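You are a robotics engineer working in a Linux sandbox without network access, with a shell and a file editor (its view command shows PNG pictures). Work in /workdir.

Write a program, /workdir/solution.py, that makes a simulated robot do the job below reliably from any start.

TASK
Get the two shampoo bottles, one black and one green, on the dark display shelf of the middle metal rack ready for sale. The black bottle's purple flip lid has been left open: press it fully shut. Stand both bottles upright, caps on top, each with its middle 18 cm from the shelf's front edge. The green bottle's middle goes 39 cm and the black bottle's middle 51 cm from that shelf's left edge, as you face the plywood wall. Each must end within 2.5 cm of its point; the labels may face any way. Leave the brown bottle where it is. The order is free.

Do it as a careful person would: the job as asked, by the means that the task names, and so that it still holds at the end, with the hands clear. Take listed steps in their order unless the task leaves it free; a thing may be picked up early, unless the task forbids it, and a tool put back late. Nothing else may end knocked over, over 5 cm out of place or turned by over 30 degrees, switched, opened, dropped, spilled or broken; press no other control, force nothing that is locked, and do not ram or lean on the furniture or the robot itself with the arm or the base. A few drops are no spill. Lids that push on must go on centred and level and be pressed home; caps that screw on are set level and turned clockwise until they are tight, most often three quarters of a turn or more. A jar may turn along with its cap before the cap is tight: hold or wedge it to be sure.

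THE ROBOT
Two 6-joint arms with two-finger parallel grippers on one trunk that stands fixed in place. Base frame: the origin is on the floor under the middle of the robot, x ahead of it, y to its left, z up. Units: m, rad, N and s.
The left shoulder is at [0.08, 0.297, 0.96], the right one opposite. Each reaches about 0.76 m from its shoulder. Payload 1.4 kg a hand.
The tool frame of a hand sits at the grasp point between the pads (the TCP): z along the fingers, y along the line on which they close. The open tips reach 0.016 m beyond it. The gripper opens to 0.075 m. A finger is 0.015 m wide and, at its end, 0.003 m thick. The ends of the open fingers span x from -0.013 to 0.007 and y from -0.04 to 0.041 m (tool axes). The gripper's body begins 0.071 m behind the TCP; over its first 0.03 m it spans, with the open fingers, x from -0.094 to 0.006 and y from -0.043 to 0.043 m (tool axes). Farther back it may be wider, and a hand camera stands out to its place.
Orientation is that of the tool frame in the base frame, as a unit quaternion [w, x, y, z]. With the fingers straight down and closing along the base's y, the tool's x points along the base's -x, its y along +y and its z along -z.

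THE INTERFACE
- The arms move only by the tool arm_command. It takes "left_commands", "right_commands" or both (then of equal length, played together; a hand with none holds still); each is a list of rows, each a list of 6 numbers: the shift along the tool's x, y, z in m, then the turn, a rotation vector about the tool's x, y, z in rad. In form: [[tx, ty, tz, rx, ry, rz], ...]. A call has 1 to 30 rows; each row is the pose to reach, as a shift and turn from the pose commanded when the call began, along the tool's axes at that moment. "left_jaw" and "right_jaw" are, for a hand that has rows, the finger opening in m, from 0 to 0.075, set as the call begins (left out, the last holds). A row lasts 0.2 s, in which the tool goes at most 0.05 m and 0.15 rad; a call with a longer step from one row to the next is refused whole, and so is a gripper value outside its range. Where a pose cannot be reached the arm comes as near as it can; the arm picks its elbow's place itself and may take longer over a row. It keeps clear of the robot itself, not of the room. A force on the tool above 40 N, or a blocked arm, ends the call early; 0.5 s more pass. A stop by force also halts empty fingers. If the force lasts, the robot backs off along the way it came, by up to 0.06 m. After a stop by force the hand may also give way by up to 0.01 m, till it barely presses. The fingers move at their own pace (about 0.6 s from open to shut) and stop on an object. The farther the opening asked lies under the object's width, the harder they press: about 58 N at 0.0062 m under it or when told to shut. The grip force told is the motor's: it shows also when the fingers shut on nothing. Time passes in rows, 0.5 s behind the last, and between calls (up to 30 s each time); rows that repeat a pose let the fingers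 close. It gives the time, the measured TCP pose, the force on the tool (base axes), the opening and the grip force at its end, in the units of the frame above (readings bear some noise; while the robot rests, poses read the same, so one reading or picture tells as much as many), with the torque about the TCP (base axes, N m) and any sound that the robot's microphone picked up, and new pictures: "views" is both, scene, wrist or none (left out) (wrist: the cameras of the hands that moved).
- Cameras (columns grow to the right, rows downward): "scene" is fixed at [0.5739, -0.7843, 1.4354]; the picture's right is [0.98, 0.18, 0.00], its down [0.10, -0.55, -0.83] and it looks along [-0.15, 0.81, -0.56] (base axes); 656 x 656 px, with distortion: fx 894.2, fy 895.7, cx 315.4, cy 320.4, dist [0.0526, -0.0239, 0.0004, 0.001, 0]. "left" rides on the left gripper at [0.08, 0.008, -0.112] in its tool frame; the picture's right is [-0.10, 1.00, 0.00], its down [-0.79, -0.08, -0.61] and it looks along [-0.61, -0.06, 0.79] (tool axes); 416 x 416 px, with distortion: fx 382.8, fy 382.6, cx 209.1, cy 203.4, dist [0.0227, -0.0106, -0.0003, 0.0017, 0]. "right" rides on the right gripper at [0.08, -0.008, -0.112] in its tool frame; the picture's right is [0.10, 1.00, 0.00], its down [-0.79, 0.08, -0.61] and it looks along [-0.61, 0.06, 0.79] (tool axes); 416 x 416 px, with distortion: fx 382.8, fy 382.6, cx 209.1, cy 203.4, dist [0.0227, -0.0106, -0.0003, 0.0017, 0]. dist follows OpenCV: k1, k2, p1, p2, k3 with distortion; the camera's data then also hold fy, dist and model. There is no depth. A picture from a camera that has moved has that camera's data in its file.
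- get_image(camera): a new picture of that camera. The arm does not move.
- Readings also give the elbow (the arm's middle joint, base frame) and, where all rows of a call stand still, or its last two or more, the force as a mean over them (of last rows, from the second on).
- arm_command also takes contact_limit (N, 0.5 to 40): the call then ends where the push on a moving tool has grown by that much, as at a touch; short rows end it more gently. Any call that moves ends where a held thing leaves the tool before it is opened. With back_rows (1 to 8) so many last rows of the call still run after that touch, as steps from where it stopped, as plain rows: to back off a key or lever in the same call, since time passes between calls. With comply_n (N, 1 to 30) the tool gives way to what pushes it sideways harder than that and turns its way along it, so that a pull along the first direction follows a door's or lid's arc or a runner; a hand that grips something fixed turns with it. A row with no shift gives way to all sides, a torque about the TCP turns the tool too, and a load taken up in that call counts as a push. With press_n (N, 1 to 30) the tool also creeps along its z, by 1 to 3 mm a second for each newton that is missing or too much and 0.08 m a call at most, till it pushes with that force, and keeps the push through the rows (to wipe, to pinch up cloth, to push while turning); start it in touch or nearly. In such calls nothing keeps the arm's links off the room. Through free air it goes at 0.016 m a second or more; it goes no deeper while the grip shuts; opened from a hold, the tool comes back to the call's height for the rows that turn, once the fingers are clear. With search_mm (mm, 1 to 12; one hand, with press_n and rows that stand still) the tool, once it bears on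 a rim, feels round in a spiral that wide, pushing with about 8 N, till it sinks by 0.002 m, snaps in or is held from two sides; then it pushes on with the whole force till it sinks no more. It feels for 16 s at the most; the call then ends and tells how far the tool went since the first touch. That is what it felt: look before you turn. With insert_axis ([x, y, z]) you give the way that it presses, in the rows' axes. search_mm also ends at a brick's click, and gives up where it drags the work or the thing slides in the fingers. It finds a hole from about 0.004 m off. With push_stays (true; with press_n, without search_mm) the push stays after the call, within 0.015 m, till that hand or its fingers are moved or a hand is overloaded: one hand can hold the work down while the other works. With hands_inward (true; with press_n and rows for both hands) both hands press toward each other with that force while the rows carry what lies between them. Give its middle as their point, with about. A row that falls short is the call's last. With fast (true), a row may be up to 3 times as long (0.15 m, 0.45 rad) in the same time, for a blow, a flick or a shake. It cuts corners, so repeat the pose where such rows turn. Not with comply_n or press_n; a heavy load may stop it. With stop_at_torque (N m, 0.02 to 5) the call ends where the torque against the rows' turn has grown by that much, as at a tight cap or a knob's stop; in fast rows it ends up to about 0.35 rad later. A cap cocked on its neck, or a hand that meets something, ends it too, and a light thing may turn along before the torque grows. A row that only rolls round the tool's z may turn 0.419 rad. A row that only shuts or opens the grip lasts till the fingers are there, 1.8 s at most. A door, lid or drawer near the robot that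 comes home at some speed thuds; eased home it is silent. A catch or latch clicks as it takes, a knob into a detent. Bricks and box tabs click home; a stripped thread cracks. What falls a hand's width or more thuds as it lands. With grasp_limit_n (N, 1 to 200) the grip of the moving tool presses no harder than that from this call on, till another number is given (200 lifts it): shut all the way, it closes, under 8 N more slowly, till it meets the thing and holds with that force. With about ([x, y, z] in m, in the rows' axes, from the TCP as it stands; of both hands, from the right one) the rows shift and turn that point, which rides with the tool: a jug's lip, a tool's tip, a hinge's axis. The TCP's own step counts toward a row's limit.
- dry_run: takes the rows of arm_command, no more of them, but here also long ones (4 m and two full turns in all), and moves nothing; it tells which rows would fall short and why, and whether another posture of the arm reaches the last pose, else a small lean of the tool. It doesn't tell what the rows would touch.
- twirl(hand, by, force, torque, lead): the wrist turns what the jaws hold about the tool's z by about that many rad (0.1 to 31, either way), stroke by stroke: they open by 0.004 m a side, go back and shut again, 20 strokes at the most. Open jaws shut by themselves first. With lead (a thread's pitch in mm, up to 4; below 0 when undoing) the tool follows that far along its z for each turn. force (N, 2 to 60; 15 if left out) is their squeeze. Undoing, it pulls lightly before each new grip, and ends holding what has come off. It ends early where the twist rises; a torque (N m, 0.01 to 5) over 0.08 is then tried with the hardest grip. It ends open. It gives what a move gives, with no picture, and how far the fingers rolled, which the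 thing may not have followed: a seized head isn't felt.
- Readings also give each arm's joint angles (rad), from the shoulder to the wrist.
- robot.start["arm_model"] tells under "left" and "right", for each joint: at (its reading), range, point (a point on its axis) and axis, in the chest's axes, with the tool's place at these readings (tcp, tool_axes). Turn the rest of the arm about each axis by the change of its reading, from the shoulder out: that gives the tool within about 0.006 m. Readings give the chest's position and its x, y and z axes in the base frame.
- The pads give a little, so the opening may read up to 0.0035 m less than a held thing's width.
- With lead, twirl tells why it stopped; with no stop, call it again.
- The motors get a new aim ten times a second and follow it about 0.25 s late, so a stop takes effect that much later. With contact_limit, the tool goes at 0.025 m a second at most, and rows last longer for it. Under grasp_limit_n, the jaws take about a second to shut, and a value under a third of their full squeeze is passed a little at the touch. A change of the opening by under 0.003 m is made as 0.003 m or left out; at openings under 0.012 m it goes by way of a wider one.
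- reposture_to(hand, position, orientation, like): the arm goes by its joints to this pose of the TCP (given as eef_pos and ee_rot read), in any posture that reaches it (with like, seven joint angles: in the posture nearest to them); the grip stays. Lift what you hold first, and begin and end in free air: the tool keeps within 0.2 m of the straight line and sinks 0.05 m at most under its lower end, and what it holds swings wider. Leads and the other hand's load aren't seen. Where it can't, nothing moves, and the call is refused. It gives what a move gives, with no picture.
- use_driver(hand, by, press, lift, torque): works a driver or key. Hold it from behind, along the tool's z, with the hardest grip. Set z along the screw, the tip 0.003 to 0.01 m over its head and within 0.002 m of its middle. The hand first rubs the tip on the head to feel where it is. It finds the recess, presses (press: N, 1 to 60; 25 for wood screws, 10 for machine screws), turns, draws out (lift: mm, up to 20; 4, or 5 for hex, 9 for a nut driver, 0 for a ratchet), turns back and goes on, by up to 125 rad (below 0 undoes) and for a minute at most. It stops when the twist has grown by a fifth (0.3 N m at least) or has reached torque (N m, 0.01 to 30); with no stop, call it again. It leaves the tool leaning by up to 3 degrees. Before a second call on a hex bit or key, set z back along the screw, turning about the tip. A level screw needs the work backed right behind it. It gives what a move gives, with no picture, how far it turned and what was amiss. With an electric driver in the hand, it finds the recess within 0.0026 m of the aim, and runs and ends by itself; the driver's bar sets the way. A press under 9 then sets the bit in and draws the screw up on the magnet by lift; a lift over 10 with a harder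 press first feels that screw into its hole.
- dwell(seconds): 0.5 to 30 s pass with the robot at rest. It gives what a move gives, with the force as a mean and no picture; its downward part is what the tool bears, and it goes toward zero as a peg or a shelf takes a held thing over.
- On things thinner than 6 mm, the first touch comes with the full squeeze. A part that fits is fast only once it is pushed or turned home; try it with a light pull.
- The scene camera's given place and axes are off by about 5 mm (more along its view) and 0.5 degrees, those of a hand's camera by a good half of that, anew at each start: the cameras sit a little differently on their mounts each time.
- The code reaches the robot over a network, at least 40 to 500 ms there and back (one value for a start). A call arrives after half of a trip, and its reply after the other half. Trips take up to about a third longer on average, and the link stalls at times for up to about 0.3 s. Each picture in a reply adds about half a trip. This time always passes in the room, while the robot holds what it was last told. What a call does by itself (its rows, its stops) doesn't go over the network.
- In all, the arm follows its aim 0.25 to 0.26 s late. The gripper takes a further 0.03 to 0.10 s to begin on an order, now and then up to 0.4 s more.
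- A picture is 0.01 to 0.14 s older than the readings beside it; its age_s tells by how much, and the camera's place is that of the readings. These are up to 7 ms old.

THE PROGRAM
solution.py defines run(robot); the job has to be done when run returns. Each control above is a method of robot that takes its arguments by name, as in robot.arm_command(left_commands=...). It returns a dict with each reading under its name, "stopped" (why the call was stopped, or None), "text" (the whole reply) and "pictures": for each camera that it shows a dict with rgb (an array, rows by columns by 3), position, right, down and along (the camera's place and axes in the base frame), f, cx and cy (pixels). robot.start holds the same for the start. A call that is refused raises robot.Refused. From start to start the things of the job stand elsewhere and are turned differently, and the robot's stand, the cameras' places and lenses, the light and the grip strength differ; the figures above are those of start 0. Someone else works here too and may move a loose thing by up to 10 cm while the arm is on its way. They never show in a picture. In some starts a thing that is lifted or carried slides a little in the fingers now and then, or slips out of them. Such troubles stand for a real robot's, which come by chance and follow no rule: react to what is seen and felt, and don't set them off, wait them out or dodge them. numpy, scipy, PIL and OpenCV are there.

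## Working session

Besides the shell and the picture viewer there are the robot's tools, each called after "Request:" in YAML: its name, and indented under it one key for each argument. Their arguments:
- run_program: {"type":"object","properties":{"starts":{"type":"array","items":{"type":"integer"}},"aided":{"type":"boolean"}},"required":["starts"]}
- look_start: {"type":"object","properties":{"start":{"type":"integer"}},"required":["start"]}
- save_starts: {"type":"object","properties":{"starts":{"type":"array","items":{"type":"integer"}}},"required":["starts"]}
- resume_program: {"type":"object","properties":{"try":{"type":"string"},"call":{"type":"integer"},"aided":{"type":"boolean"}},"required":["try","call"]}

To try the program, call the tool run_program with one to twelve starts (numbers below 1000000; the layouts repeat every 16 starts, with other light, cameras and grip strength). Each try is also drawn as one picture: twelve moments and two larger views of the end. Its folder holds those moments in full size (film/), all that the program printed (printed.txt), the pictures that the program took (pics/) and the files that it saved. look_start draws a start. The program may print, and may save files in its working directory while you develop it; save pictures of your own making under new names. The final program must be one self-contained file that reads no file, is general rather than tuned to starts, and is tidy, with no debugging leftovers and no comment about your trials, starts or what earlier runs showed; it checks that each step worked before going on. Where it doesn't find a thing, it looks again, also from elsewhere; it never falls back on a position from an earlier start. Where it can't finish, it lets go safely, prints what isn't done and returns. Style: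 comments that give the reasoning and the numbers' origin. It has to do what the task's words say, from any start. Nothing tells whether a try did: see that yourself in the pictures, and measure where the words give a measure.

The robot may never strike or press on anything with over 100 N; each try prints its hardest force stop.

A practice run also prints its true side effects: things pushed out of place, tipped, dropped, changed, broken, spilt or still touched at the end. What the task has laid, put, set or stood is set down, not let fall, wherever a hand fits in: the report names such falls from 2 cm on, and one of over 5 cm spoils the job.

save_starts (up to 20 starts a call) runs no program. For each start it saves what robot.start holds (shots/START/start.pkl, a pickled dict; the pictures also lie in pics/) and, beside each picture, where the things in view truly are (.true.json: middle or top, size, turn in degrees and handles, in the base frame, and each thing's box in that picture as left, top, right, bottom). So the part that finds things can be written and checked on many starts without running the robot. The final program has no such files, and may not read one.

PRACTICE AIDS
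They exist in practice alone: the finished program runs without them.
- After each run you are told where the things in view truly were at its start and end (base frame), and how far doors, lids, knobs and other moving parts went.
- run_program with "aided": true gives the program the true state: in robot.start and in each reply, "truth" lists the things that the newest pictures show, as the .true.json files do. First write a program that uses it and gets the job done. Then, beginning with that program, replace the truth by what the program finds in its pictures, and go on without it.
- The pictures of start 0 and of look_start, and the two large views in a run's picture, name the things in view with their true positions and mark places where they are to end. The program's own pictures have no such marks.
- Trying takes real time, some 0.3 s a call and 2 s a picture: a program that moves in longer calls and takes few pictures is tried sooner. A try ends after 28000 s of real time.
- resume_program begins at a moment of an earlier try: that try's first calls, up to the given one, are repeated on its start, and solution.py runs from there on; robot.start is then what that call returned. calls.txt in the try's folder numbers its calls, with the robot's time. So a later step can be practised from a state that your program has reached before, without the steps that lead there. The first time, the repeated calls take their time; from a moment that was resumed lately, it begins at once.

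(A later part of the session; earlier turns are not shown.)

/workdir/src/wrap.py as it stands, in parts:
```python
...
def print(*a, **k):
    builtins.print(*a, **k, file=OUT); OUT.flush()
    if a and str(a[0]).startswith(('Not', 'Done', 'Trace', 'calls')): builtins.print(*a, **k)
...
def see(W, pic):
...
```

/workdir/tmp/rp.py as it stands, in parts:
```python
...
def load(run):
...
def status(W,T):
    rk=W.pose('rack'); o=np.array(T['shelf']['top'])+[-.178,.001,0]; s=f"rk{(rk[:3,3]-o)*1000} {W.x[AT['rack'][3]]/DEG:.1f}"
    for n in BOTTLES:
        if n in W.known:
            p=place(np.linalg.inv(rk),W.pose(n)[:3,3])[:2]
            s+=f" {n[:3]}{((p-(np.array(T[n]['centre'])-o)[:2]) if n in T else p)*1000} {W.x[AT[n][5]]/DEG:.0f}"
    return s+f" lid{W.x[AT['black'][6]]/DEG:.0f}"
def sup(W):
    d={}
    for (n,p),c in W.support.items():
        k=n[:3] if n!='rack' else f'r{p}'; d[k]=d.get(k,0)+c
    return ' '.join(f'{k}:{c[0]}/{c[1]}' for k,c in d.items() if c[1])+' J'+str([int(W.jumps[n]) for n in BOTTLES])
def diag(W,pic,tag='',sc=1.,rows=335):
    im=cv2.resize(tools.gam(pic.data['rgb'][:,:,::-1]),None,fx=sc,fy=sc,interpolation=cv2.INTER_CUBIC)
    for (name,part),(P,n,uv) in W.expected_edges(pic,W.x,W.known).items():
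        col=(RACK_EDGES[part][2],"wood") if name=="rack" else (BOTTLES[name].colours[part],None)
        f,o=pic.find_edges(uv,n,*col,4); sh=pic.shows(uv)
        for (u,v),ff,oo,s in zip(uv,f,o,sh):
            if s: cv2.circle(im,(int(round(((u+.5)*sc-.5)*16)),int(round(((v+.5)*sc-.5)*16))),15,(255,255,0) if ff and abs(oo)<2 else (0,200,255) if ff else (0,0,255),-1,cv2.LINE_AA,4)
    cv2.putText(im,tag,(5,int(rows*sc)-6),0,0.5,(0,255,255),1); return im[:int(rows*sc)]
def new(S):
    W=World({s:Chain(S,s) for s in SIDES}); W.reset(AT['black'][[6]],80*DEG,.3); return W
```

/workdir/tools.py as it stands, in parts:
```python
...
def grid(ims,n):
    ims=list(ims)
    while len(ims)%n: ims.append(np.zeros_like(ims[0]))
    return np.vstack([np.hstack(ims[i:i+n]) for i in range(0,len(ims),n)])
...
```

```bash
cd /workdir && cat src/c_world.py
```

```text
# ---------------------------------------------------------------------------- the world

# The filter's unknowns and how far each may be off at first.
# An arm: six joint offsets, a shift and a turn of the tool, a shift of the shoulder, a twist that
# belongs to the present posture alone, and the camera's shift on its mount.
JOINT, TOOL, SHOULDER, LOCAL, MOUNT = slice(0, 6), slice(6, 12), slice(12, 15), slice(15, 21), slice(21, 24)
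ARM_DOUBT = np.repeat([.02, .04, .008, .02, .008, .002, .006, .002], 3)
# The rack: x, y, z and heading, from about where a robot stands to work at it.
RACK_GUESS, RACK_DOUBT = np.array([0.40, -0.04, 0.60, 0]), np.array([.06, .08, .015, .03])
# A bottle: x, y, height over the shelf, two leans, heading and its lid's angle.
STANDING = np.array([.05, .05, 1e-4, 1e-4, 1e-4, .3, 1e-4])
PLACEMENT, LID_ANGLE = [0, 1, 5], 6
JUMP_DOUBT = np.array([.04, .04, .03])  # what someone else may do to x, y and heading
SIZES = {"left": 24, "right": 24, "rack": 4, **{name: 7 for name in BOTTLES},
         **{name + " jump": 3 for name in BOTTLES}}
AT = {name: np.arange(end - size, end) for (name, size), end in zip(SIZES.items(), np.cumsum(list(SIZES.values())))}
EDGE_NOISE = 3.0  # pixels; an edge's points err together, so each counts for little

# The rack's sharp edges against the plywood: points, the way to the plywood, the colour before it.
RACK_EDGES = [(np.linspace((SHELF_DEPTH, -.40, 0), (SHELF_DEPTH, .40, 0), 110), (1, 0, 0), "shelf")] + [
    (np.linspace((SHELF_DEPTH, sign * POST_INNER, .02), (SHELF_DEPTH, sign * POST_INNER, .45), 80),
     (0, -sign, 0), "post") for sign in SIDES.values()]


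def rack_pose(x):
    return frame(x[AT["rack"][:3]], rot(UP * x[AT["rack"][3]]))


def bottle_pose(x, name, part=BODY):
    own = x[AT[name]]
    own[PLACEMENT] += x[AT[name + " jump"]]
    pose = frame(own[:3] + UP * x[AT["rack"][2]], rot([*own[3:5], 0]) @ rot(UP * own[5]))
    if part == LID:
        hinge, swing = BOTTLES[name].hinge, rot([-own[LID_ANGLE], 0, 0])
        pose = pose @ frame(hinge - swing @ hinge, swing)
    return pose


class World:
    """An iterated Kalman filter over the arms' errors and the places of the rack and the bottles."""

    def __init__(self, chains):
        self.chains = chains
        doubt = np.concatenate([ARM_DOUBT, ARM_DOUBT, RACK_DOUBT] + [STANDING] * 3 + [JUMP_DOUBT] * 3)
        self.x, self.cov = np.zeros(len(doubt)), np.diag(doubt ** 2)
        self.x[AT["rack"]] = RACK_GUESS
        self.last = {}         # where each hand took its last picture
        self.known = set()     # the bottles whose place is known
        self.rack_points = np.zeros(len(RACK_EDGES), int)  # how much of each edge has been seen

    def pose(self, name, part=BODY):
        return rack_pose(self.x) if name == "rack" else bottle_pose(self.x, name, part)

    def doubt(self, name):
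        return np.sqrt(np.diag(self.cov)[AT[name]])

    def reset(self, index, value, doubt):
        self.cov[index, :] = self.cov[:, index] = 0
        self.x[index], self.cov[index, index] = value, np.square(doubt)

    def loosen(self, index, doubt):
        self.cov[index, index] += np.square(doubt)

    # -- the arms

    def kinship(self, side, tool):
        """How much of the last picture's own twist still holds at this pose."""
        if side not in self.last:
            return 0.0
        way = twist_to(tool, self.last[side])
        return 0.95 * np.exp(-np.linalg.norm(way[:3]) / 0.2 - np.linalg.norm(way[3:]) / 0.8)

    def true_tool(self, side, tool, q, x=None):
        """Where a tool that reads so truly is, and its twist for each of the arm's unknowns."""
        chain, own = self.chains[side], (self.x if x is None else x)[AT[side]]
        bent, jacobian, _ = chain.forward(q + own[JOINT])
        effect = np.zeros((6, len(own)))
        effect[:, TOOL], effect[:3, SHOULDER] = np.kron(np.eye(2), tool[:3, :3]), np.eye(3)
        effect[:, LOCAL] = np.eye(6) * (self.kinship(side, tool) if x is None else 1)
        pose = twisted(twisted(tool, twist_to(bent, chain.forward(q)[0])), effect @ own)
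        effect[:, JOINT] = jacobian
        return pose, effect

    def camera(self, picture, x):
        """The camera's true pose, and its twist about its own centre for each of the arm's unknowns."""
        tool, effect = self.true_tool(picture.side, picture.tool, picture.q, x)
        camera = tool @ shifted(picture.mount, x[AT[picture.side][MOUNT]])
        effect[:3] += np.cross(effect[3:].T, camera[:3, 3] - tool[:3, 3]).T
        effect[:3, MOUNT] = tool[:3, :3]
        return camera, effect

    # -- fitting a picture

    def expected_edges(self, picture, x, names):
        """For each part of each thing: the points of its outline that should show, and their normals."""
        camera = self.camera(picture, x)[0]
        outlines = {(name, part): picture.outline(camera, bottle_pose(x, name, part), points)
                    for name in names for part, points in enumerate(BOTTLES[name].parts)}
        distance = {name: np.linalg.norm((bottle_pose(x, name) - camera)[:2, 3]) for name in names}
        distance["rack"] = np.inf
        for part, (points, way, _) in enumerate(RACK_EDGES):
            pixels, beyond = (picture.project(camera, place(rack_pose(x), points + np.multiply(way, step)))
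                              for step in (0, 0.01))
            along = np.gradient(pixels, axis=0)
            normals = np.c_[along[:, 1], -along[:, 0]] / np.maximum(np.linalg.norm(along, axis=1), 1e-9)[:, None]
            outlines["rack", part] = None, points, normals * np.sign(np.sum(normals * (beyond - pixels), 1))[:, None]
        edges = {}
        for (name, part), (_, points, normals) in outlines.items():
            pixels = picture.project(camera, place(self.part_pose(x, name, part), points))
            keep = ((pixels > 4) & (pixels < len(picture.hidden) - 5)).all(1)
            for (other, piece), (polygon, _, _) in outlines.items():
                if other != "rack" and distance[other] < distance[name]:
                    keep &= ~inside(polygon, pixels, 4)
                elif other == name != "rack" and piece != part and piece != BODY:
                    keep &= ~inside(polygon, pixels, 1.5)
            if keep.any():
                edges[name, part] = points[keep], normals[keep], pixels[keep]
        return edges

    @staticmethod
    def part_pose(x, name, part):
        return rack_pose(x) if name == "rack" else bottle_pose(x, name, part)

    def linearise(self, picture, x, edges):
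        """How far each model point lies beyond its edge, in pixels, and how the unknowns change that."""
        camera, effect = self.camera(picture, x)
        result = {}
        for (name, part), (points, normals, found) in edges.items():
            pose = self.part_pose(x, name, part)
            points = place(pose, points)
            rays = points - camera[:3, 3]
            seen = rays @ camera[:3, :3]
            push = np.c_[normals, -np.sum(normals * seen[:, :2], 1) / seen[:, 2]] @ camera[:3, :3].T
            push *= picture.data["f"] / seen[:, 2:]
            rows = np.zeros((len(points), len(x)))
            rows[:, AT[picture.side]] = -np.c_[push, np.cross(rays, push)] @ effect
            turn = np.cross(points - self.part_pose(x, name, BODY)[:3, 3], push)
            if name == "rack":
                rows[:, AT[name]] = np.c_[push, turn[:, 2]]
            else:
                rows[:, AT[name][:6]] = np.c_[push, turn]
                rows[:, AT[name + " jump"]] = rows[:, AT[name][PLACEMENT]]
                rows[:, AT["rack"][2]] = push[:, 2]
                if part == LID:
                    rows[:, AT[name][LID_ANGLE]] = -np.cross(points - place(pose, BOTTLES[name].hinge), push) @ pose[:3, 0]
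            result[name, part] = np.sum((picture.project(camera, points) - found) * normals, 1), rows
        return result

    def fit(self, picture, x, names):
        """Draws the model onto the picture's edges, looking ever less far for them. Gives the
        unknowns, their covariance and for each part (points that lie on an edge, points that should)."""
        prior = np.linalg.inv(self.cov)
        steady = self.cov.copy()
        for name in BOTTLES:
            steady[AT[name + " jump"], AT[name + " jump"]] = 0
        reach = {key: 8 + 3 * np.sqrt(np.median(np.sum(rows @ steady * rows, 1)))
                 for key, (_, rows) in self.linearise(picture, x, self.expected_edges(picture, x, names)).items()}
        information, support = prior, {}
        for share in (1, 1, 0.6, 0.35, 0.2, 0.1, 0):
            edges, scale, support = {}, {}, {}
            for (name, part), (points, normals, pixels) in self.expected_edges(picture, x, names).items():
                colours = (RACK_EDGES[part][2], "wood") if name == "rack" else (BOTTLES[name].colours[part], None)
                far = int(max(4, share * min(reach.get((name, part), 20), 90 if name == "rack" else 30)))
                found, out = picture.find_edges(pixels, normals, *colours, far)
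                support[name, part] = np.array([np.sum(found & (np.abs(out) < 2)), picture.shows(pixels).sum()])
                if found.any():
                    edges[name, part] = points[found], normals[found], (pixels + normals * out[:, None])[found]
                    scale[name, part] = max(1.5, far / 2)
            for _ in range(3):
                information, pull = prior.copy(), prior @ (x - self.x)
                for key, (miss, rows) in self.linearise(picture, x, edges).items():
                    weight = 1 / (1 + (miss / scale[key]) ** 2) ** 2 / max(EDGE_NOISE, scale[key]) ** 2
                    information += rows.T @ (weight[:, None] * rows)
                    pull += rows.T @ (weight * miss)
                x = x - np.linalg.solve(information, pull)
        return x, np.linalg.inv(information), support

    def search(self, picture, x, name):
        """The place on the shelf at which an upright bottle best explains the colours, or None."""
        bottle, camera = BOTTLES[name], self.camera(picture, x)[0]
        grid = np.stack(np.meshgrid(np.arange(-.04, SHELF_DEPTH + .04, .007), np.arange(-.47, .47, .007), 0), -1)
        feet = place(rack_pose(x), grid.reshape(-1, 3))
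        bearing = np.arctan2(camera[1, 3] - feet[:, 1], camera[0, 3] - feet[:, 0])
        facing = np.arctan2(np.sin(bearing) * bottle.half[1], np.cos(bearing) * bottle.half[0])
        score = np.zeros(len(feet))
        for part, levels in ((BODY, 7), (CAP, 2)):
            low, high = bottle.rings[part][[0, -1], 2]
            colour = cv2.GaussianBlur(picture.colours[bottle.colours[part]], (0, 0), 2)
            # Three points of each ring face the camera and should have the colour; two lie beside it.
            for height, (angle, size) in itertools.product(low + (np.arange(levels) + .5) / levels * (high - low),
                                                           ((0, 1), (.8, 1), (-.8, 1), (1.57, 1.5), (-1.57, 1.5))):
                points = feet + np.c_[Bottle.rim(facing + angle) * bottle.half * size, np.full(len(feet), height)]
                pixels = picture.project(camera, points)
                value = sample(colour, pixels[None])[0]
                score += picture.shows(pixels) * (1 + part) * (value - 0.3 if size == 1 else -value)
        return feet[score.argmax(), :2] if score.max() > 5 else None

    def search_lid(self, picture, x, name):
        """The lid's angle at which it covers the most of its colour outside the cap, and little else."""
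        bottle, camera, x = BOTTLES[name], self.camera(picture, x)[0], x.copy()
        gain = (picture.colours[bottle.colours[LID]] - 0.4) * (1 - picture.hidden)
        cv2.fillConvexPoly(gain, picture.outline(camera, bottle_pose(x, name), bottle.parts[CAP])[0].astype(np.int32), 0)
        angles, scores = np.arange(0, 170, 5) * DEG, []
        for x[AT[name][LID_ANGLE]] in angles:
            polygon = picture.outline(camera, bottle_pose(x, name, LID), bottle.parts[LID])[0]
            scores.append(np.sum(gain * cv2.fillConvexPoly(np.zeros_like(gain), polygon.astype(np.int32), 1)))
        return angles[np.argmax(scores)]

    def see(self, picture):
        """Takes a picture in. Gives the bottles that it shows for sure."""
        local, keep = AT[picture.side][LOCAL], self.kinship(picture.side, picture.tool)
        self.x[local] *= keep
        self.cov[local, :] *= keep
        self.cov[:, local] *= keep
        self.loosen(local, ARM_DOUBT[LOCAL] * np.sqrt(1 - keep ** 2))
        self.last[picture.side] = picture.tool

        def tally(name):
            return sum((count for (thing, _), count in support.items() if thing == name), np.zeros(2))

        def sure(name, least=25):
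            return tally(name)[0] >= max(least, 0.55 * tally(name)[1])

        # First each bottle is followed from where it stood; one that isn't there is searched for.
        names = set(self.known)
        x, cov, support = self.fit(picture, self.x, names)
        missed = {name for name in names if tally(name)[1] >= 70 and tally(name)[0] < 0.35 * tally(name)[1]}
        start, fresh = x.copy(), set()
        for name in BOTTLES:
            if not sure(name):
                start[AT[name]], start[AT[name + " jump"]] = self.x[AT[name]], 0
                spot = self.search(picture, x, name)
                if spot is not None:
                    if name not in self.known:
                        self.reset(AT[name][PLACEMENT], [*spot, 0], STANDING[PLACEMENT] / 10)
                        start[AT[name]] = self.x[AT[name]]
                    start[AT[name + " jump"][:2]] = spot - start[AT[name][:2]]
                    fresh.add(name)
        if fresh:
            names |= fresh
            x, cov, support = self.fit(picture, start, names)
        seen = {name for name in names if sure(name, 40 if name in fresh else 25)}
        if any(tally(name)[0] for name in names - seen):
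            start = x.copy()
            for name in names - seen:
                start[AT[name]], start[AT[name + " jump"]] = self.x[AT[name]], 0
            x, cov, support = self.fit(picture, start, seen)
        self.x, self.cov, self.support = x, (cov + cov.T) / 2, support

        # A jump too small to be told from none is taken as none, which ties the pictures together.
        self.jumps = {}
        for name in sorted(BOTTLES, key=self.jump_size):
            jump, own = AT[name + " jump"], AT[name][PLACEMENT]
            self.jumps[name] = self.jump_size(name)
            if name not in seen or (name in self.known and self.jump_size(name) < 16):
                gain = self.cov[:, jump] @ np.linalg.inv(self.cov[np.ix_(jump, jump)])
                self.x, self.cov = self.x - gain @ self.x[jump], self.cov - gain @ self.cov[jump]
            else:
                self.x[own] += self.x[jump]
                self.cov[own] += self.cov[jump]
                self.cov[:, own] += self.cov[:, jump]
            self.reset(jump, 0, JUMP_DOUBT)
        self.known = (self.known - missed) | seen
        self.rack_points += [support.get(("rack", part), (0, 0))[0] for part in range(len(RACK_EDGES))]
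        return seen

    def jump_size(self, name):
        """The square of a bottle's jump in standard deviations."""
        jump = AT[name + " jump"]
        return self.x[jump] @ np.linalg.solve(self.cov[np.ix_(jump, jump)], self.x[jump])
```

```bash
cd /workdir && cat src/wrap.py && cat dev/e7.py && cat tmp/rp.py && cat tmp/fing.py && cat tools.py
```

```text
# ======== development wrapper (not part of the final program)
import pickle, time, traceback
np.set_printoptions(precision=1, suppress=True, linewidth=200)
LOG = []
import builtins
OUT = open('dev.txt', 'w')
def print(*a, **k):
    builtins.print(*a, **k, file=OUT); OUT.flush()
    if a and str(a[0]).startswith(('Not', 'Done', 'Trace', 'calls')): builtins.print(*a, **k)
def things(r):
    out = {}
    for o in r.get('truth') or []:
        n = o['name']
        if n == 'shampoo bottle': n = 'black' if max(o['size']) > 0.209 else 'green'
        elif n == 'conditioner bottle': n = 'brown'
        elif 'shelf' in n: n = 'shelf'
        elif n == 'flip lid': n = 'blacklid' if o['pivot'][2] > 0.809 else 'greenlid'
        out[n] = o
    return out
class Spy:
    def __init__(s, robot):
        s.r = robot; s.start = robot.start; s.Refused = robot.Refused; LOG.append(('start', {}, robot.start)); s.T = things(robot.start); s.n = 0
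    def __getattr__(s, name):
        f = getattr(s.r, name)
        def g(**kw):
            r = f(**kw); s.n += 1; LOG.append((name, kw, r)); s.T.update(things(r))
            if r.get('stopped') or r.get('heard'): print(f'  #{s.n} t={r.get("time_s")} STOP={r.get("stopped")} heard={r.get("heard")}')
            return r
        return g
_see = World.see
def see(W, pic):
    pre = pickle.dumps((W.x, W.cov, W.last, W.known))
    seen = _see(W, pic); LOG.append(('see', pic.side, (pre, W.x.copy(), set(W.known), seen))); T = SPY.T
    rk = W.pose('rack'); s = ''
    o = np.array(T['shelf']['top']) + [-.178, .001, 0] if 'shelf' in T else None
    for n in BOTTLES:
        if n in seen:
            p = place(np.linalg.inv(rk), W.pose(n) @ [0, 0, .105, 1])[:3] if 0 else place(np.linalg.inv(rk) @ W.pose(n), [0, 0, BOTTLES[n].rings[0][-1, 2] * 0 + .105])
            s += f" {n[:3]}{(p[:2] * 1000).round().astype(int)}y{W.x[AT[n][5]] / DEG:.0f}"
            if n in T and o is not None: s += f"e{(p - (np.array(T[n]['centre']) - o))[:2] * 1000}"
    d = {}
    for (n, p), c in W.support.items():
        k = n[:3] if n != 'rack' else f'r{p}'; d[k] = d.get(k, 0) + c
    print(f"#{SPY.n} see {pic.side[0]}{s} lid{W.x[AT['black'][6]] / DEG:.0f}/{T.get('blacklid', {}).get('now')} |", ' '.join(f'{k}:{c[0]}/{c[1]}' for k, c in d.items() if c[1]), 'J', [int(W.jumps[n]) for n in BOTTLES])
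    return seen
World.see = see
def note(tag, hand=None, name=None):
    T = SPY.T; s = f'#{SPY.n} {tag}'
    if hand is not None: s += f" p{hand.pose[:3, 3] * 1000} lead{hand.lead[:3] * 1000}{hand.lead[3:] / DEG} F{np.array(hand.reply[hand.side + '_ft_force'])} gap{hand.opening * 1000:.1f}"
    if name in T: s += f" T{np.array(T[name]['centre']) * 1000} tilt{T[name].get('tilt')} turn{T[name].get('turn')} lid{T.get('blacklid', {}).get('now')}"
    print(s)
_run = run
def run(robot):
    global SPY
    SPY = Spy(robot); t = time.time()
    try: _run(SPY)
    except Exception: print(traceback.format_exc())
    pickle.dump(LOG, open('log.pkl', 'wb'))
    print('calls', SPY.n, 'pictures', sum(l[0] == 'see' for l in LOG), 'real', round(time.time() - t))
def run(robot):
    world=World({s:Chain(robot.start,s) for s in SIDES}); world.reset(AT['black'][[6]],80*DEG,.3)
    H={s:Hand(robot,world,s) for s in SIDES}
    for s,sg in SIDES.items():
        h=H[s]; h.go(frame([0.24,h.pose[1,3],1.0],h.pose[:3,:3]))
    for pitch,yaw in ((20,17),(38,0),(12,-25)):
        for s,sg in SIDES.items():
            H[s].look(hand_pose([0.24,sg*0.2,0.98],pitch*DEG,sg*yaw*DEG))
    print(robot.dry_run(left_commands=[[0,0,0.1,0,0,0],[0,0,0.6,0,0,0]]))
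    print(robot.dry_run(left_commands=[[0,0,0.01,0,0,0]]))
import sys,time,glob; sys.path.insert(0,'/workdir')
import tools,pickle
exec(''.join(open(f).read() for f in sorted(glob.glob('/workdir/src/[a-z]_*.py'))))
np.set_printoptions(precision=1,suppress=True,linewidth=200)
exec('def things(r):'+open('/workdir/src/wrap.py').read().split('def things(r):')[1].split('class Spy')[0])
def load(run):
    L=pickle.load(open(glob.glob(f'/workdir/runs/{run}/log.pkl')[0],'rb')); S=L[0][2]; G={s:white_balance(S['pictures'][s]['rgb']) for s in SIDES}; T=things(S); pics=[]; n=0
    for l in L[1:]:
        if l[0]=='see':
            if pics: pics[-1].saved=l[2]
            continue
        n+=1; T.update(things(l[2]))
        for c in l[2].get('pictures',{}):
            if c in SIDES: p=Picture(l[2],c,G[c]); p.n=n; p.T=dict(T); pics.append(p)
    return S,pics,T
def status(W,T):
    rk=W.pose('rack'); o=np.array(T['shelf']['top'])+[-.178,.001,0]; s=f"rk{(rk[:3,3]-o)*1000} {W.x[AT['rack'][3]]/DEG:.1f}"
    for n in BOTTLES:
        if n in W.known:
            p=place(np.linalg.inv(rk),W.pose(n)[:3,3])[:2]
            s+=f" {n[:3]}{((p-(np.array(T[n]['centre'])-o)[:2]) if n in T else p)*1000} {W.x[AT[n][5]]/DEG:.0f}"
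    return s+f" lid{W.x[AT['black'][6]]/DEG:.0f}"
def sup(W):
    d={}
    for (n,p),c in W.support.items():
        k=n[:3] if n!='rack' else f'r{p}'; d[k]=d.get(k,0)+c
    return ' '.join(f'{k}:{c[0]}/{c[1]}' for k,c in d.items() if c[1])+' J'+str([int(W.jumps[n]) for n in BOTTLES])
def diag(W,pic,tag='',sc=1.,rows=335):
    im=cv2.resize(tools.gam(pic.data['rgb'][:,:,::-1]),None,fx=sc,fy=sc,interpolation=cv2.INTER_CUBIC)
    for (name,part),(P,n,uv) in W.expected_edges(pic,W.x,W.known).items():
        col=(RACK_EDGES[part][2],"wood") if name=="rack" else (BOTTLES[name].colours[part],None)
        f,o=pic.find_edges(uv,n,*col,4); sh=pic.shows(uv)
        for (u,v),ff,oo,s in zip(uv,f,o,sh):
            if s: cv2.circle(im,(int(round(((u+.5)*sc-.5)*16)),int(round(((v+.5)*sc-.5)*16))),15,(255,255,0) if ff and abs(oo)<2 else (0,200,255) if ff else (0,0,255),-1,cv2.LINE_AA,4)
    cv2.putText(im,tag,(5,int(rows*sc)-6),0,0.5,(0,255,255),1); return im[:int(rows*sc)]
def new(S):
    W=World({s:Chain(S,s) for s in SIDES}); W.reset(AT['black'][[6]],80*DEG,.3); return W
import sys; sys.path.insert(0,'/workdir/tmp')
from rp import *
np.set_printoptions(precision=4)
from scipy.optimize import least_squares
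P=[]
for st in (16,17,18,20,21,22,24,26,28,30,31,25):
    S,pics,T=load(f'011_start{st}')
    for p in pics[2:4]:
        p.st=st; p.colours['finger']=1-p.colours['wood']; p.hidden=p.hidden*0; P.append(p)
print(np.array([p.mount[:3,3] for p in P]).std(0), P[0].mount,P[1].mount,[p.opening for p in P][:6])
IN=np.array([(-.006,0,.014),(-.012,0,.007),(-.021,0,-.003),(-.030,0,-.012),(-.042,0,-.022)])
OUT=np.array([(.006,.003,.014),(.006,.005,.006),(.006,.007,-.002),(.006,.009,-.010),(.006,.012,-.018),(.006,.014,-.026)])
def lines(a):
    I=IN.copy(); O=OUT.copy(); I[:,1]+=a[:5]; O[:,1]+=a[5:11]
    return [np.vstack([np.linspace(K[i],K[i+1],6,endpoint=False) for i in range(len(K)-1)]) for K in (I,O)]
def geom(p,a,m):
    cam=shifted(p.mount,m); uv=[];nn=[]
    for sg in (1,-1):
        for k,Lx in enumerate(lines(a)):
            Q=(Lx+(0,.0375,0))*(1,sg,1); u=p.project(cam,Q); d=np.gradient(u,axis=0); n=np.c_[d[:,1],-d[:,0]]/np.linalg.norm(d,axis=1)[:,None]
            n*=np.sign(np.sum(n*(p.project(cam,Q+(0,sg*.001*(1 if k else -1),0))-u),1))[:,None]; uv.append(u); nn.append(n)
    return np.vstack(uv),np.vstack(nn)
x=np.zeros(11+3*len(P))
for reach in (14,8,4,3):
    obs=[]
    for i,p in enumerate(P):
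        uv,n=geom(p,x[:11],x[11+3*i:14+3*i]); f,o=p.find_edges(uv,n,'finger','wood',reach); obs.append((f,n,uv+n*o[:,None]))
    def res(x): return np.concatenate([np.sum((geom(p,x[:11],x[11+3*i:14+3*i])[0]-o[2])*o[1],1)[o[0]] for i,(p,o) in enumerate(zip(P,obs))]+[x[11:]/.002*1.5,x[:11]/.01])
    r=least_squares(res,x,loss='soft_l1',f_scale=1.5,x_scale=.001,max_nfev=8); x=r.x; print(reach,len(r.fun),np.median(abs(r.fun)))
print('in',IN[:,1]+x[:5],'out',OUT[:,1]+x[5:11]); M=x[11:].reshape(-1,3)*1000; print(M.round(1)); print(M[::2].mean(0),M[1::2].mean(0),M.std(0))
ims=[]
for i in (0,1,8,9):
    p=P[i]; uv,n=geom(p,x[:11],x[11+3*i:14+3*i]); im=cv2.resize(tools.gam(p.data['rgb'][:,:,::-1]),None,fx=2,fy=2)
    for u,v in uv: cv2.circle(im,(int(2*u+1),int(2*v+1)),1,(0,0,255),-1)
    ims.append(im[240:640])
cv2.imwrite('tmp/w.png',tools.grid(ims,2))
import pickle, json, numpy as np, cv2
def load(i): return pickle.load(open(f'/workdir/shots/{i}/start.pkl','rb'))
def truth(i,c): return json.load(open(f'/workdir/shots/{i}/pics/000_{c}.true.json'))['things']
def alltruth(i):
    out={}
    for c in ['scene','left','right']:
        for o in truth(i,c):
            n=o['name']
            if n=='shampoo bottle': n='black' if o['size'][2]>0.209 else 'green'
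            elif n=='conditioner bottle': n='brown'
            elif 'shelf' in n: n='shelf'
            elif n=='flip lid': n='blacklid' if o['pivot'][2]>0.809 else 'greenlid'
            out[n]=o
    return out
def proj(p,P):
    P=np.asarray(P,float).reshape(-1,3)-p['position']
    z=P@p['along']; x=P@p['right']/z; y=P@p['down']/z
    k1,k2,p1,p2,k3=p['dist']; r=x*x+y*y; s=1+k1*r+k2*r*r+k3*r**3
    xd=x*s+2*p1*x*y+p2*(r+2*x*x); yd=y*s+p1*(r+2*y*y)+2*p2*x*y
    return np.stack([p['f']*xd+p['cx'],p['fy']*yd+p['cy']],1)
def ray(p,uv):
    K=np.array([[p['f'],0,p['cx']],[0,p['fy'],p['cy']],[0,0,1]])
    n=cv2.undistortPoints(np.asarray(uv,float).reshape(-1,1,2),K,np.asarray(p['dist'],float)).reshape(-1,2)
    return n[:,:1]*p['right']+n[:,1:]*p['down']+p['along']
def onplane(p,uv,axis,val):
    d=ray(p,uv); t=(val-p['position'][axis])/d[:,axis]
    return p['position']+d*t[:,None]
def grid(ims,n):
    ims=list(ims)
    while len(ims)%n: ims.append(np.zeros_like(ims[0]))
    return np.vstack([np.hstack(ims[i:i+n]) for i in range(0,len(ims),n)])
def gam(im,g=0.6): return (255*(im/255.)**g).astype(np.uint8)
def line(im,p,A,B,col,sc=1):
    P=np.linspace(A,B,60); ok=(P-p['position'])@p['along']>0.03
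    P=P[ok]
    if len(P)<2: return
    d=P-p['position']; z=d@p['along']; ok=(abs(d@p['right']/z)<0.9)&(abs(d@p['down']/z)<0.9)
    if ok.sum()<2: return
    uv=(proj(p,P[ok])+0.5)*sc-0.5
    cv2.polylines(im,[np.round(uv*16).astype(np.int32)],False,col,1,cv2.LINE_AA,4)
```

```bash
cd /workdir && cat > tmp/v1.py <<'E'
import sys; sys.path.insert(0,'/workdir/tmp')
from rp import *
S,pics,T=load('011_start21'); W=new(S); ims=[]
for p in pics:
    W.see(p); ims.append(diag(W,p,f'{p.side} {p.n}')); print(status(W,T),sup(W))
cv2.imwrite('tmp/w.png',tools.grid(ims[0::2]+ims[1::2],3))
E
python3 tmp/v1.py
```

```text
rk[-26.7 104.    2.9] -0.1 lid80 r0:27/46 r1:25/38 J[0, 0, 0]
rk[ 14.9 117.5  -4.5] -0.1 bla[  -4.3 -137. ] 1 lid80 bla:65/81 r0:32/33 r2:0/41 J[0, 0, 0]
rk[ 11.9 129.1  -1.1] -0.2 bla[  -3.2 -149.4] 1 gre[ -10.8 -151. ] 0 bro[  -3.6 -153.5] -0 lid80 gre:86/88 bro:67/92 r0:39/62 r1:7/23 J[0, 1, 0]
rk[  7.2 135.3  -0.6] -0.2 bla[  -8.7 -150.8] 0 gre[  -7.  -150.7] 0 bro[  -2.1 -152.6] -0 lid80 gre:65/83 bla:78/106 bro:28/28 r0:57/57 r2:0/16 J[2, 1, 0]
rk[  5.  137.8  -0.6] -0.2 bla[  -7.3 -151. ] -0 gre[  -6.6 -151.3] 0 bro[  -2.  -152.7] -0 lid79 gre:84/89 bla:41/46 bro:33/59 r0:23/26 J[0, 0, 0]
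rk[  4.1 138.9   0.4] -0.0 bla[  -6.  -150.9] -0 gre[  -5.4 -151. ] 0 bro[  -1.3 -152.3] -0 lid79 gre:55/55 bla:92/111 r0:30/38 J[0, 0, 0]
```

View /workdir/tmp/w.png

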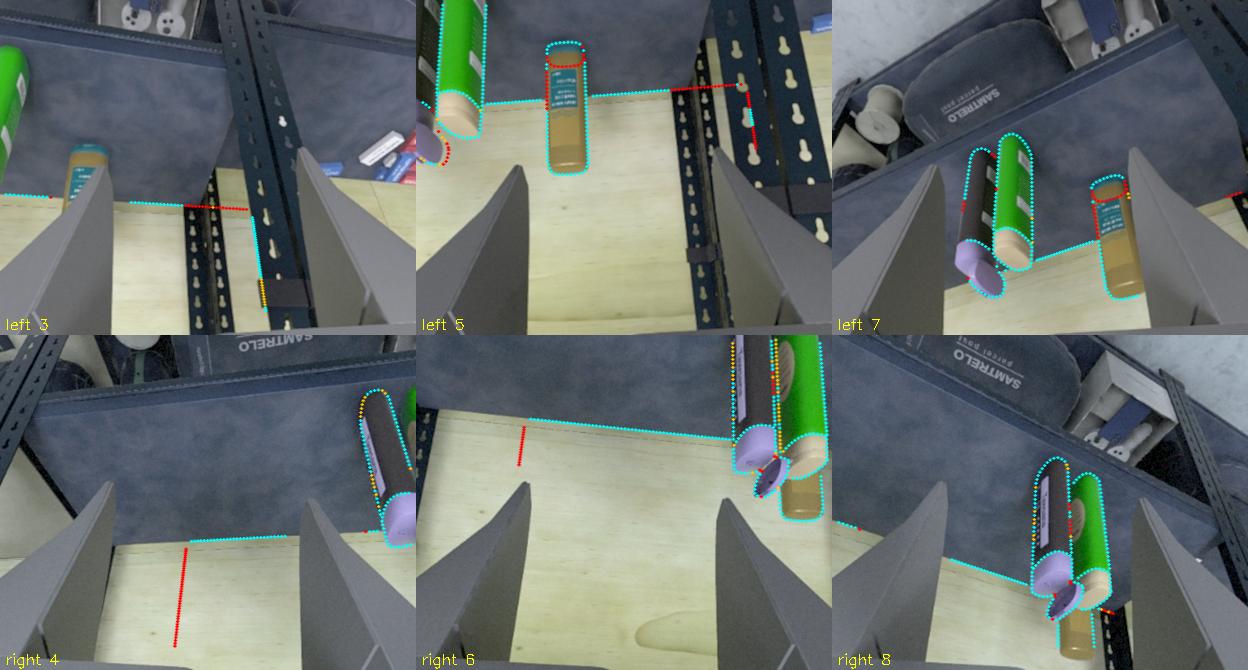

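```bash
cd /workdir && cat dev/e6.py && cat dev/e5.py | head -70 && tail -30 runs/010_start2/printed.txt | cut -c1-220
```

```text
def run(robot):
    L,R=Hand(robot,'left'),Hand(robot,'right'); log('start',robot.start)
    T=things(robot.start)
    def shot(H,tag):
        r=H.send([(H.ap,H.ar)]*3,views='wrist'); log(tag,r)
    for H,sg in ((L,1),(R,-1)):
        H.go([0.22,H.p[1],1.0],tool(0),fix=0,say=False)
        H.go([0.22,sg*0.22,1.0],tool(5),fix=0,say=False)
    b=np.array(T['black']['centre']); b[2]=0
    g=np.array(T['green']['centre']); g[2]=0
    m=(b+g)/2
    for H,c,sg in ((R,b,-1),(L,g,1)):
        for p,pitch,yaw in [((0.24,0.2,0.98),20,17),((0.24,0.2,0.98),0,17),((0.24,0.2,0.98),10,-25)]:
            H.go([p[0],sg*p[1],p[2]],tool(pitch,sg*yaw),fix=0,say=False); shot(H,'survey')
        for c0,d,pitch,yaw in [(m,(-0.14,0,0.92),15,0),(c,(-0.08,0,0.90),10,0),(c,(-0.05,0,0.88),10,0),(c,(-0.08,0,0.90),10,0),(c,(-0.08,0.02,0.90),10,0),(c,(-0.08,0,0.90),10,0),(c,(-0.08,0,0.90),10,15),(c,(-0.08,0,0.90),10,0),(m,(-0.12,0,0.86),30,0),(c,(-0.12,0,0.80),40,0),(c,(-0.12,0,0.77),52,0),(c,(-0.08,0,0.79),52,0),(c,(-0.12,0,0.77),52,0),(m,(-0.14,0,0.92),15,0)]:
            H.go(c0+d,tool(pitch,yaw),fix=0,say=False); shot(H,f'{d} {pitch} {yaw}')
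        H.go([0.22,sg*0.22,1.0],tool(5),fix=0,say=False)
    save()
def run(robot):
    L,R=Hand(robot,'left'),Hand(robot,'right'); log('start',robot.start)
    T=things(robot.start)
    for H,sg in ((L,1),(R,-1)):
        H.go([0.22,H.p[1],1.0],tool(0),jaw=0,fix=0,say=False)
        H.go([0.22,sg*0.22,1.0],tool(5),fix=0,say=False)
    for H,sg in ((L,1),(R,-1)):
        for p,pitch,yaw in [((0.22,0.2,1.0),6,15),((0.22,0.2,1.0),6,-25)]:
            r=H.go([p[0],sg*p[1],p[2]],tool(pitch,sg*yaw),fix=0,say=False,views='wrist')
            log(f'{H.side} {yaw}',r)
    log('scene',robot.get_image(camera='scene'))
    b=np.array(T['black']['centre']); b[2]=0
    g=np.array(T['green']['centre']); g[2]=0
    for H,c,sg in ((R,b,-1),(L,g,1)):
        for d,pitch,jaw in [((-0.10,0,0.92),10,0),((-0.02,0,0.90),10,0),((-0.14,0,0.88),30,0.075),((-0.10,0,0.82),52,0.075)]:
            r=H.go(c+d,tool(pitch),fix=0,jaw=jaw,say=False,views='wrist'); log(f'{H.side} {d}',r)
        H.go(c+[-0.14,0,0.9],tool(30),fix=0,say=False)
        H.go([0.22,sg*0.22,1.0],tool(5),fix=0,say=False)
    save()
```

```bash
cd /workdir && cat dev/e4.py; tail -40 runs/005_start13/printed.txt | cut -c1-230
```

```text
def run(robot):
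    L,R=Hand(robot,'left'),Hand(robot,'right'); log('start',robot.start)
    T=things(robot.start); b=np.array(T['black']['centre']); b[2]=0
    H,O2=(L,R) if b[1]>0 else (R,L); K=Kin(robot.start,H.side)
    out=[]
    def rep(tag,r):
        r['aim']=(H.ap.copy(),H.ar.copy()); log(tag,r); t=things(r)
        out.append(f"{tag}:{t.get('blacklid',{}).get('now')}/{t.get('black',{}).get('tilt')}"); return t
    O2.go([0.22,0.25*(1 if O2 is L else -1),0.96],tool(0),fix=0,say=False)
    for pitch in (9,15,20,25,30):
        O=tool(pitch); tip=O@np.array([-0.003,0,0.016])
        q,e=K.ik(b+[0,0,0.82]-tip,O,H.q[JJ])
        if e<1e-3 and q[2]>0.7: break
    H.go(b+[0,0.05,0.90]-tip,O,jaw=0,fix=0,say=False)
    H.go(b+[0,0.045,0.832]-tip,O,fix=2,say=False)
    robot.get_image(camera='scene')
    for y in [0.024,0.018,0.012]:
        t=rep(f'y{y}',H.aim(H.ap+(b+[0,y,0.832]-tip-H.p),v=0.003))
    if t['blacklid']['now']>70:
        out.append('RETRY')
        H.go(b+[0,0.045,0.832]-tip,O,fix=0,v=0.003,say=False)
        H.go(b+[0,0.045,0.844]-tip,O,fix=2,say=False)
        for y in [0.022,0.012]:
            t=rep(f'y{y}',H.aim(H.ap+(b+[0,y,0.844]-tip-H.p),v=0.003))
    if t['blacklid']['now']<70:
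      for y,z in [(0.0,0.836),(-0.010,0.829),(-0.010,0.823)]:
        rep('f',H.aim(H.ap+(b+[0,y,z]-tip-H.p),v=0.004))
      KQ=np.array([80,80,80,10,10,10.])
      p0,R0=H.p.copy(),H.R.copy(); q0,_=K.ik(p0,R0,H.q[JJ]); J=K.fk(q0)[2]
      for f in range(6,44,3):
        F=np.array([0,0,-f]); w=np.r_[F,np.cross(tip,F)]
        p,Rr,_=K.fk(q0+J.T@w/KQ)
        r=H.aim(p,Rr,v=0.004); t=rep(f'F{f}',r)
        if r['stopped'] or t.get('blacklid',{'now':0})['now']<1 or t['black']['tilt']>4: break
      out.append(f"F {H.F} drift {((H.p-p0)*1000).round(0)} {r.get('heard')}")
      H.aim(p0,R0,v=0.01)
      rep('up',H.aim(p0+[0,0,0.04],v=0.01,views='wrist'))
    print(H.side,pitch,' '.join(out))
    save()
0.014 0.844 tcp [ -4.4  14.7 851.1] F [ 8.   4.8 -0.9] lid 54.8 bottle [[0.442, -0.119, 0.705], 0.0, 0] []
0.0 0.838 tcp [ -4.8  -1.4 852.8] F [ 0.8  0.4 -1.5] lid 34.1 bottle [[0.442, -0.119, 0.705], 0.0, 0] []
-0.01 0.829 tcp [ -5.5  -9.1 846. ] F [5.3 2.8 0.8] lid 17.7 bottle [[0.442, -0.119, 0.705], 0.0, 0] []
-0.01 0.823 tcp [ -5.5 -10.8 840.6] F [ 3.2  2.9 -0.3] lid 7.8 bottle [[0.442, -0.119, 0.705], 0.0, 0] []
f 4 tcp [ -6.4 -10.4 838.7] F [-1.6 -1.1  2.4] lid 5.5 bottle [[0.442, -0.119, 0.705], 0.0, 0] []
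f 8 tcp [ -6.8 -10.2 838. ] F [-2.1 -0.9  6. ] lid 5.0 bottle [[0.442, -0.119, 0.705], 0.0, 0] []
f 12 tcp [ -6.  -11.2 837. ] F [ 0.3  0.1 11.6] lid 4.3 bottle [[0.442, -0.119, 0.705], 0.0, 0] []
f 16 tcp [ -6.4 -11.6 836.2] F [-4.1 -1.2 13.4] lid 4.0 bottle [[0.442, -0.119, 0.705], 0.0, 0] []
f 20 tcp [ -6.9 -12.  833.8] F [-2.2 -1.1 15.8] lid 0.0 bottle [[0.442, -0.119, 0.705], 0.0, 0] ['heard: click']
time_s: 23.2
left_eef_pos: [0.2507, 0.2513, 0.9608]
left_ee_rot: [0.003, -0.003, 1.0, 0.003]
left_ft_force: [2.1, -1.3, 0.6]
left_moment: [0.04, -0.07, 0.02]
left_finger_gap: 0.075
left_grasp_force: 0.1
left_joint angles: [0.208, -0.124, 0.0, 2.016, 1.244, 1.578, 0.213]
left_elbow: [0.048, 0.303, 1.2221]
right_eef_pos: [0.4351, -0.131, 0.8338]
right_ee_rot: [0.066, -0.001, 0.998, -0.016]
right_ft_force: [-2.2, -1.1, 15.8]
right_moment: [-0.05, -0.04, -0.03]
right_finger_gap: 0.0
right_grasp_force: 38.6
right_joint angles: [0.414, 0.689, 0.0, 1.468, 0.873, 1.651, 0.407]
right_elbow: [0.232, -0.2238, 1.1641]
right joints allow a turn about the tool's z of: [1.571, -2.618]
chest position: [-0.0003, 0.0001, 0.96]
chest axes: [[1.0, 0.0, 0.0002], [0.0, 1.0, -0.0001], [-0.0002, 0.0001, 1.0]]
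heard: click
up tcp [ -7.9 -12.2 874.2] F [ 0.8  1.1 -2.6] lid -0.0 bottle [[0.442, -0.119, 0.705], 0.0, 0] []
```

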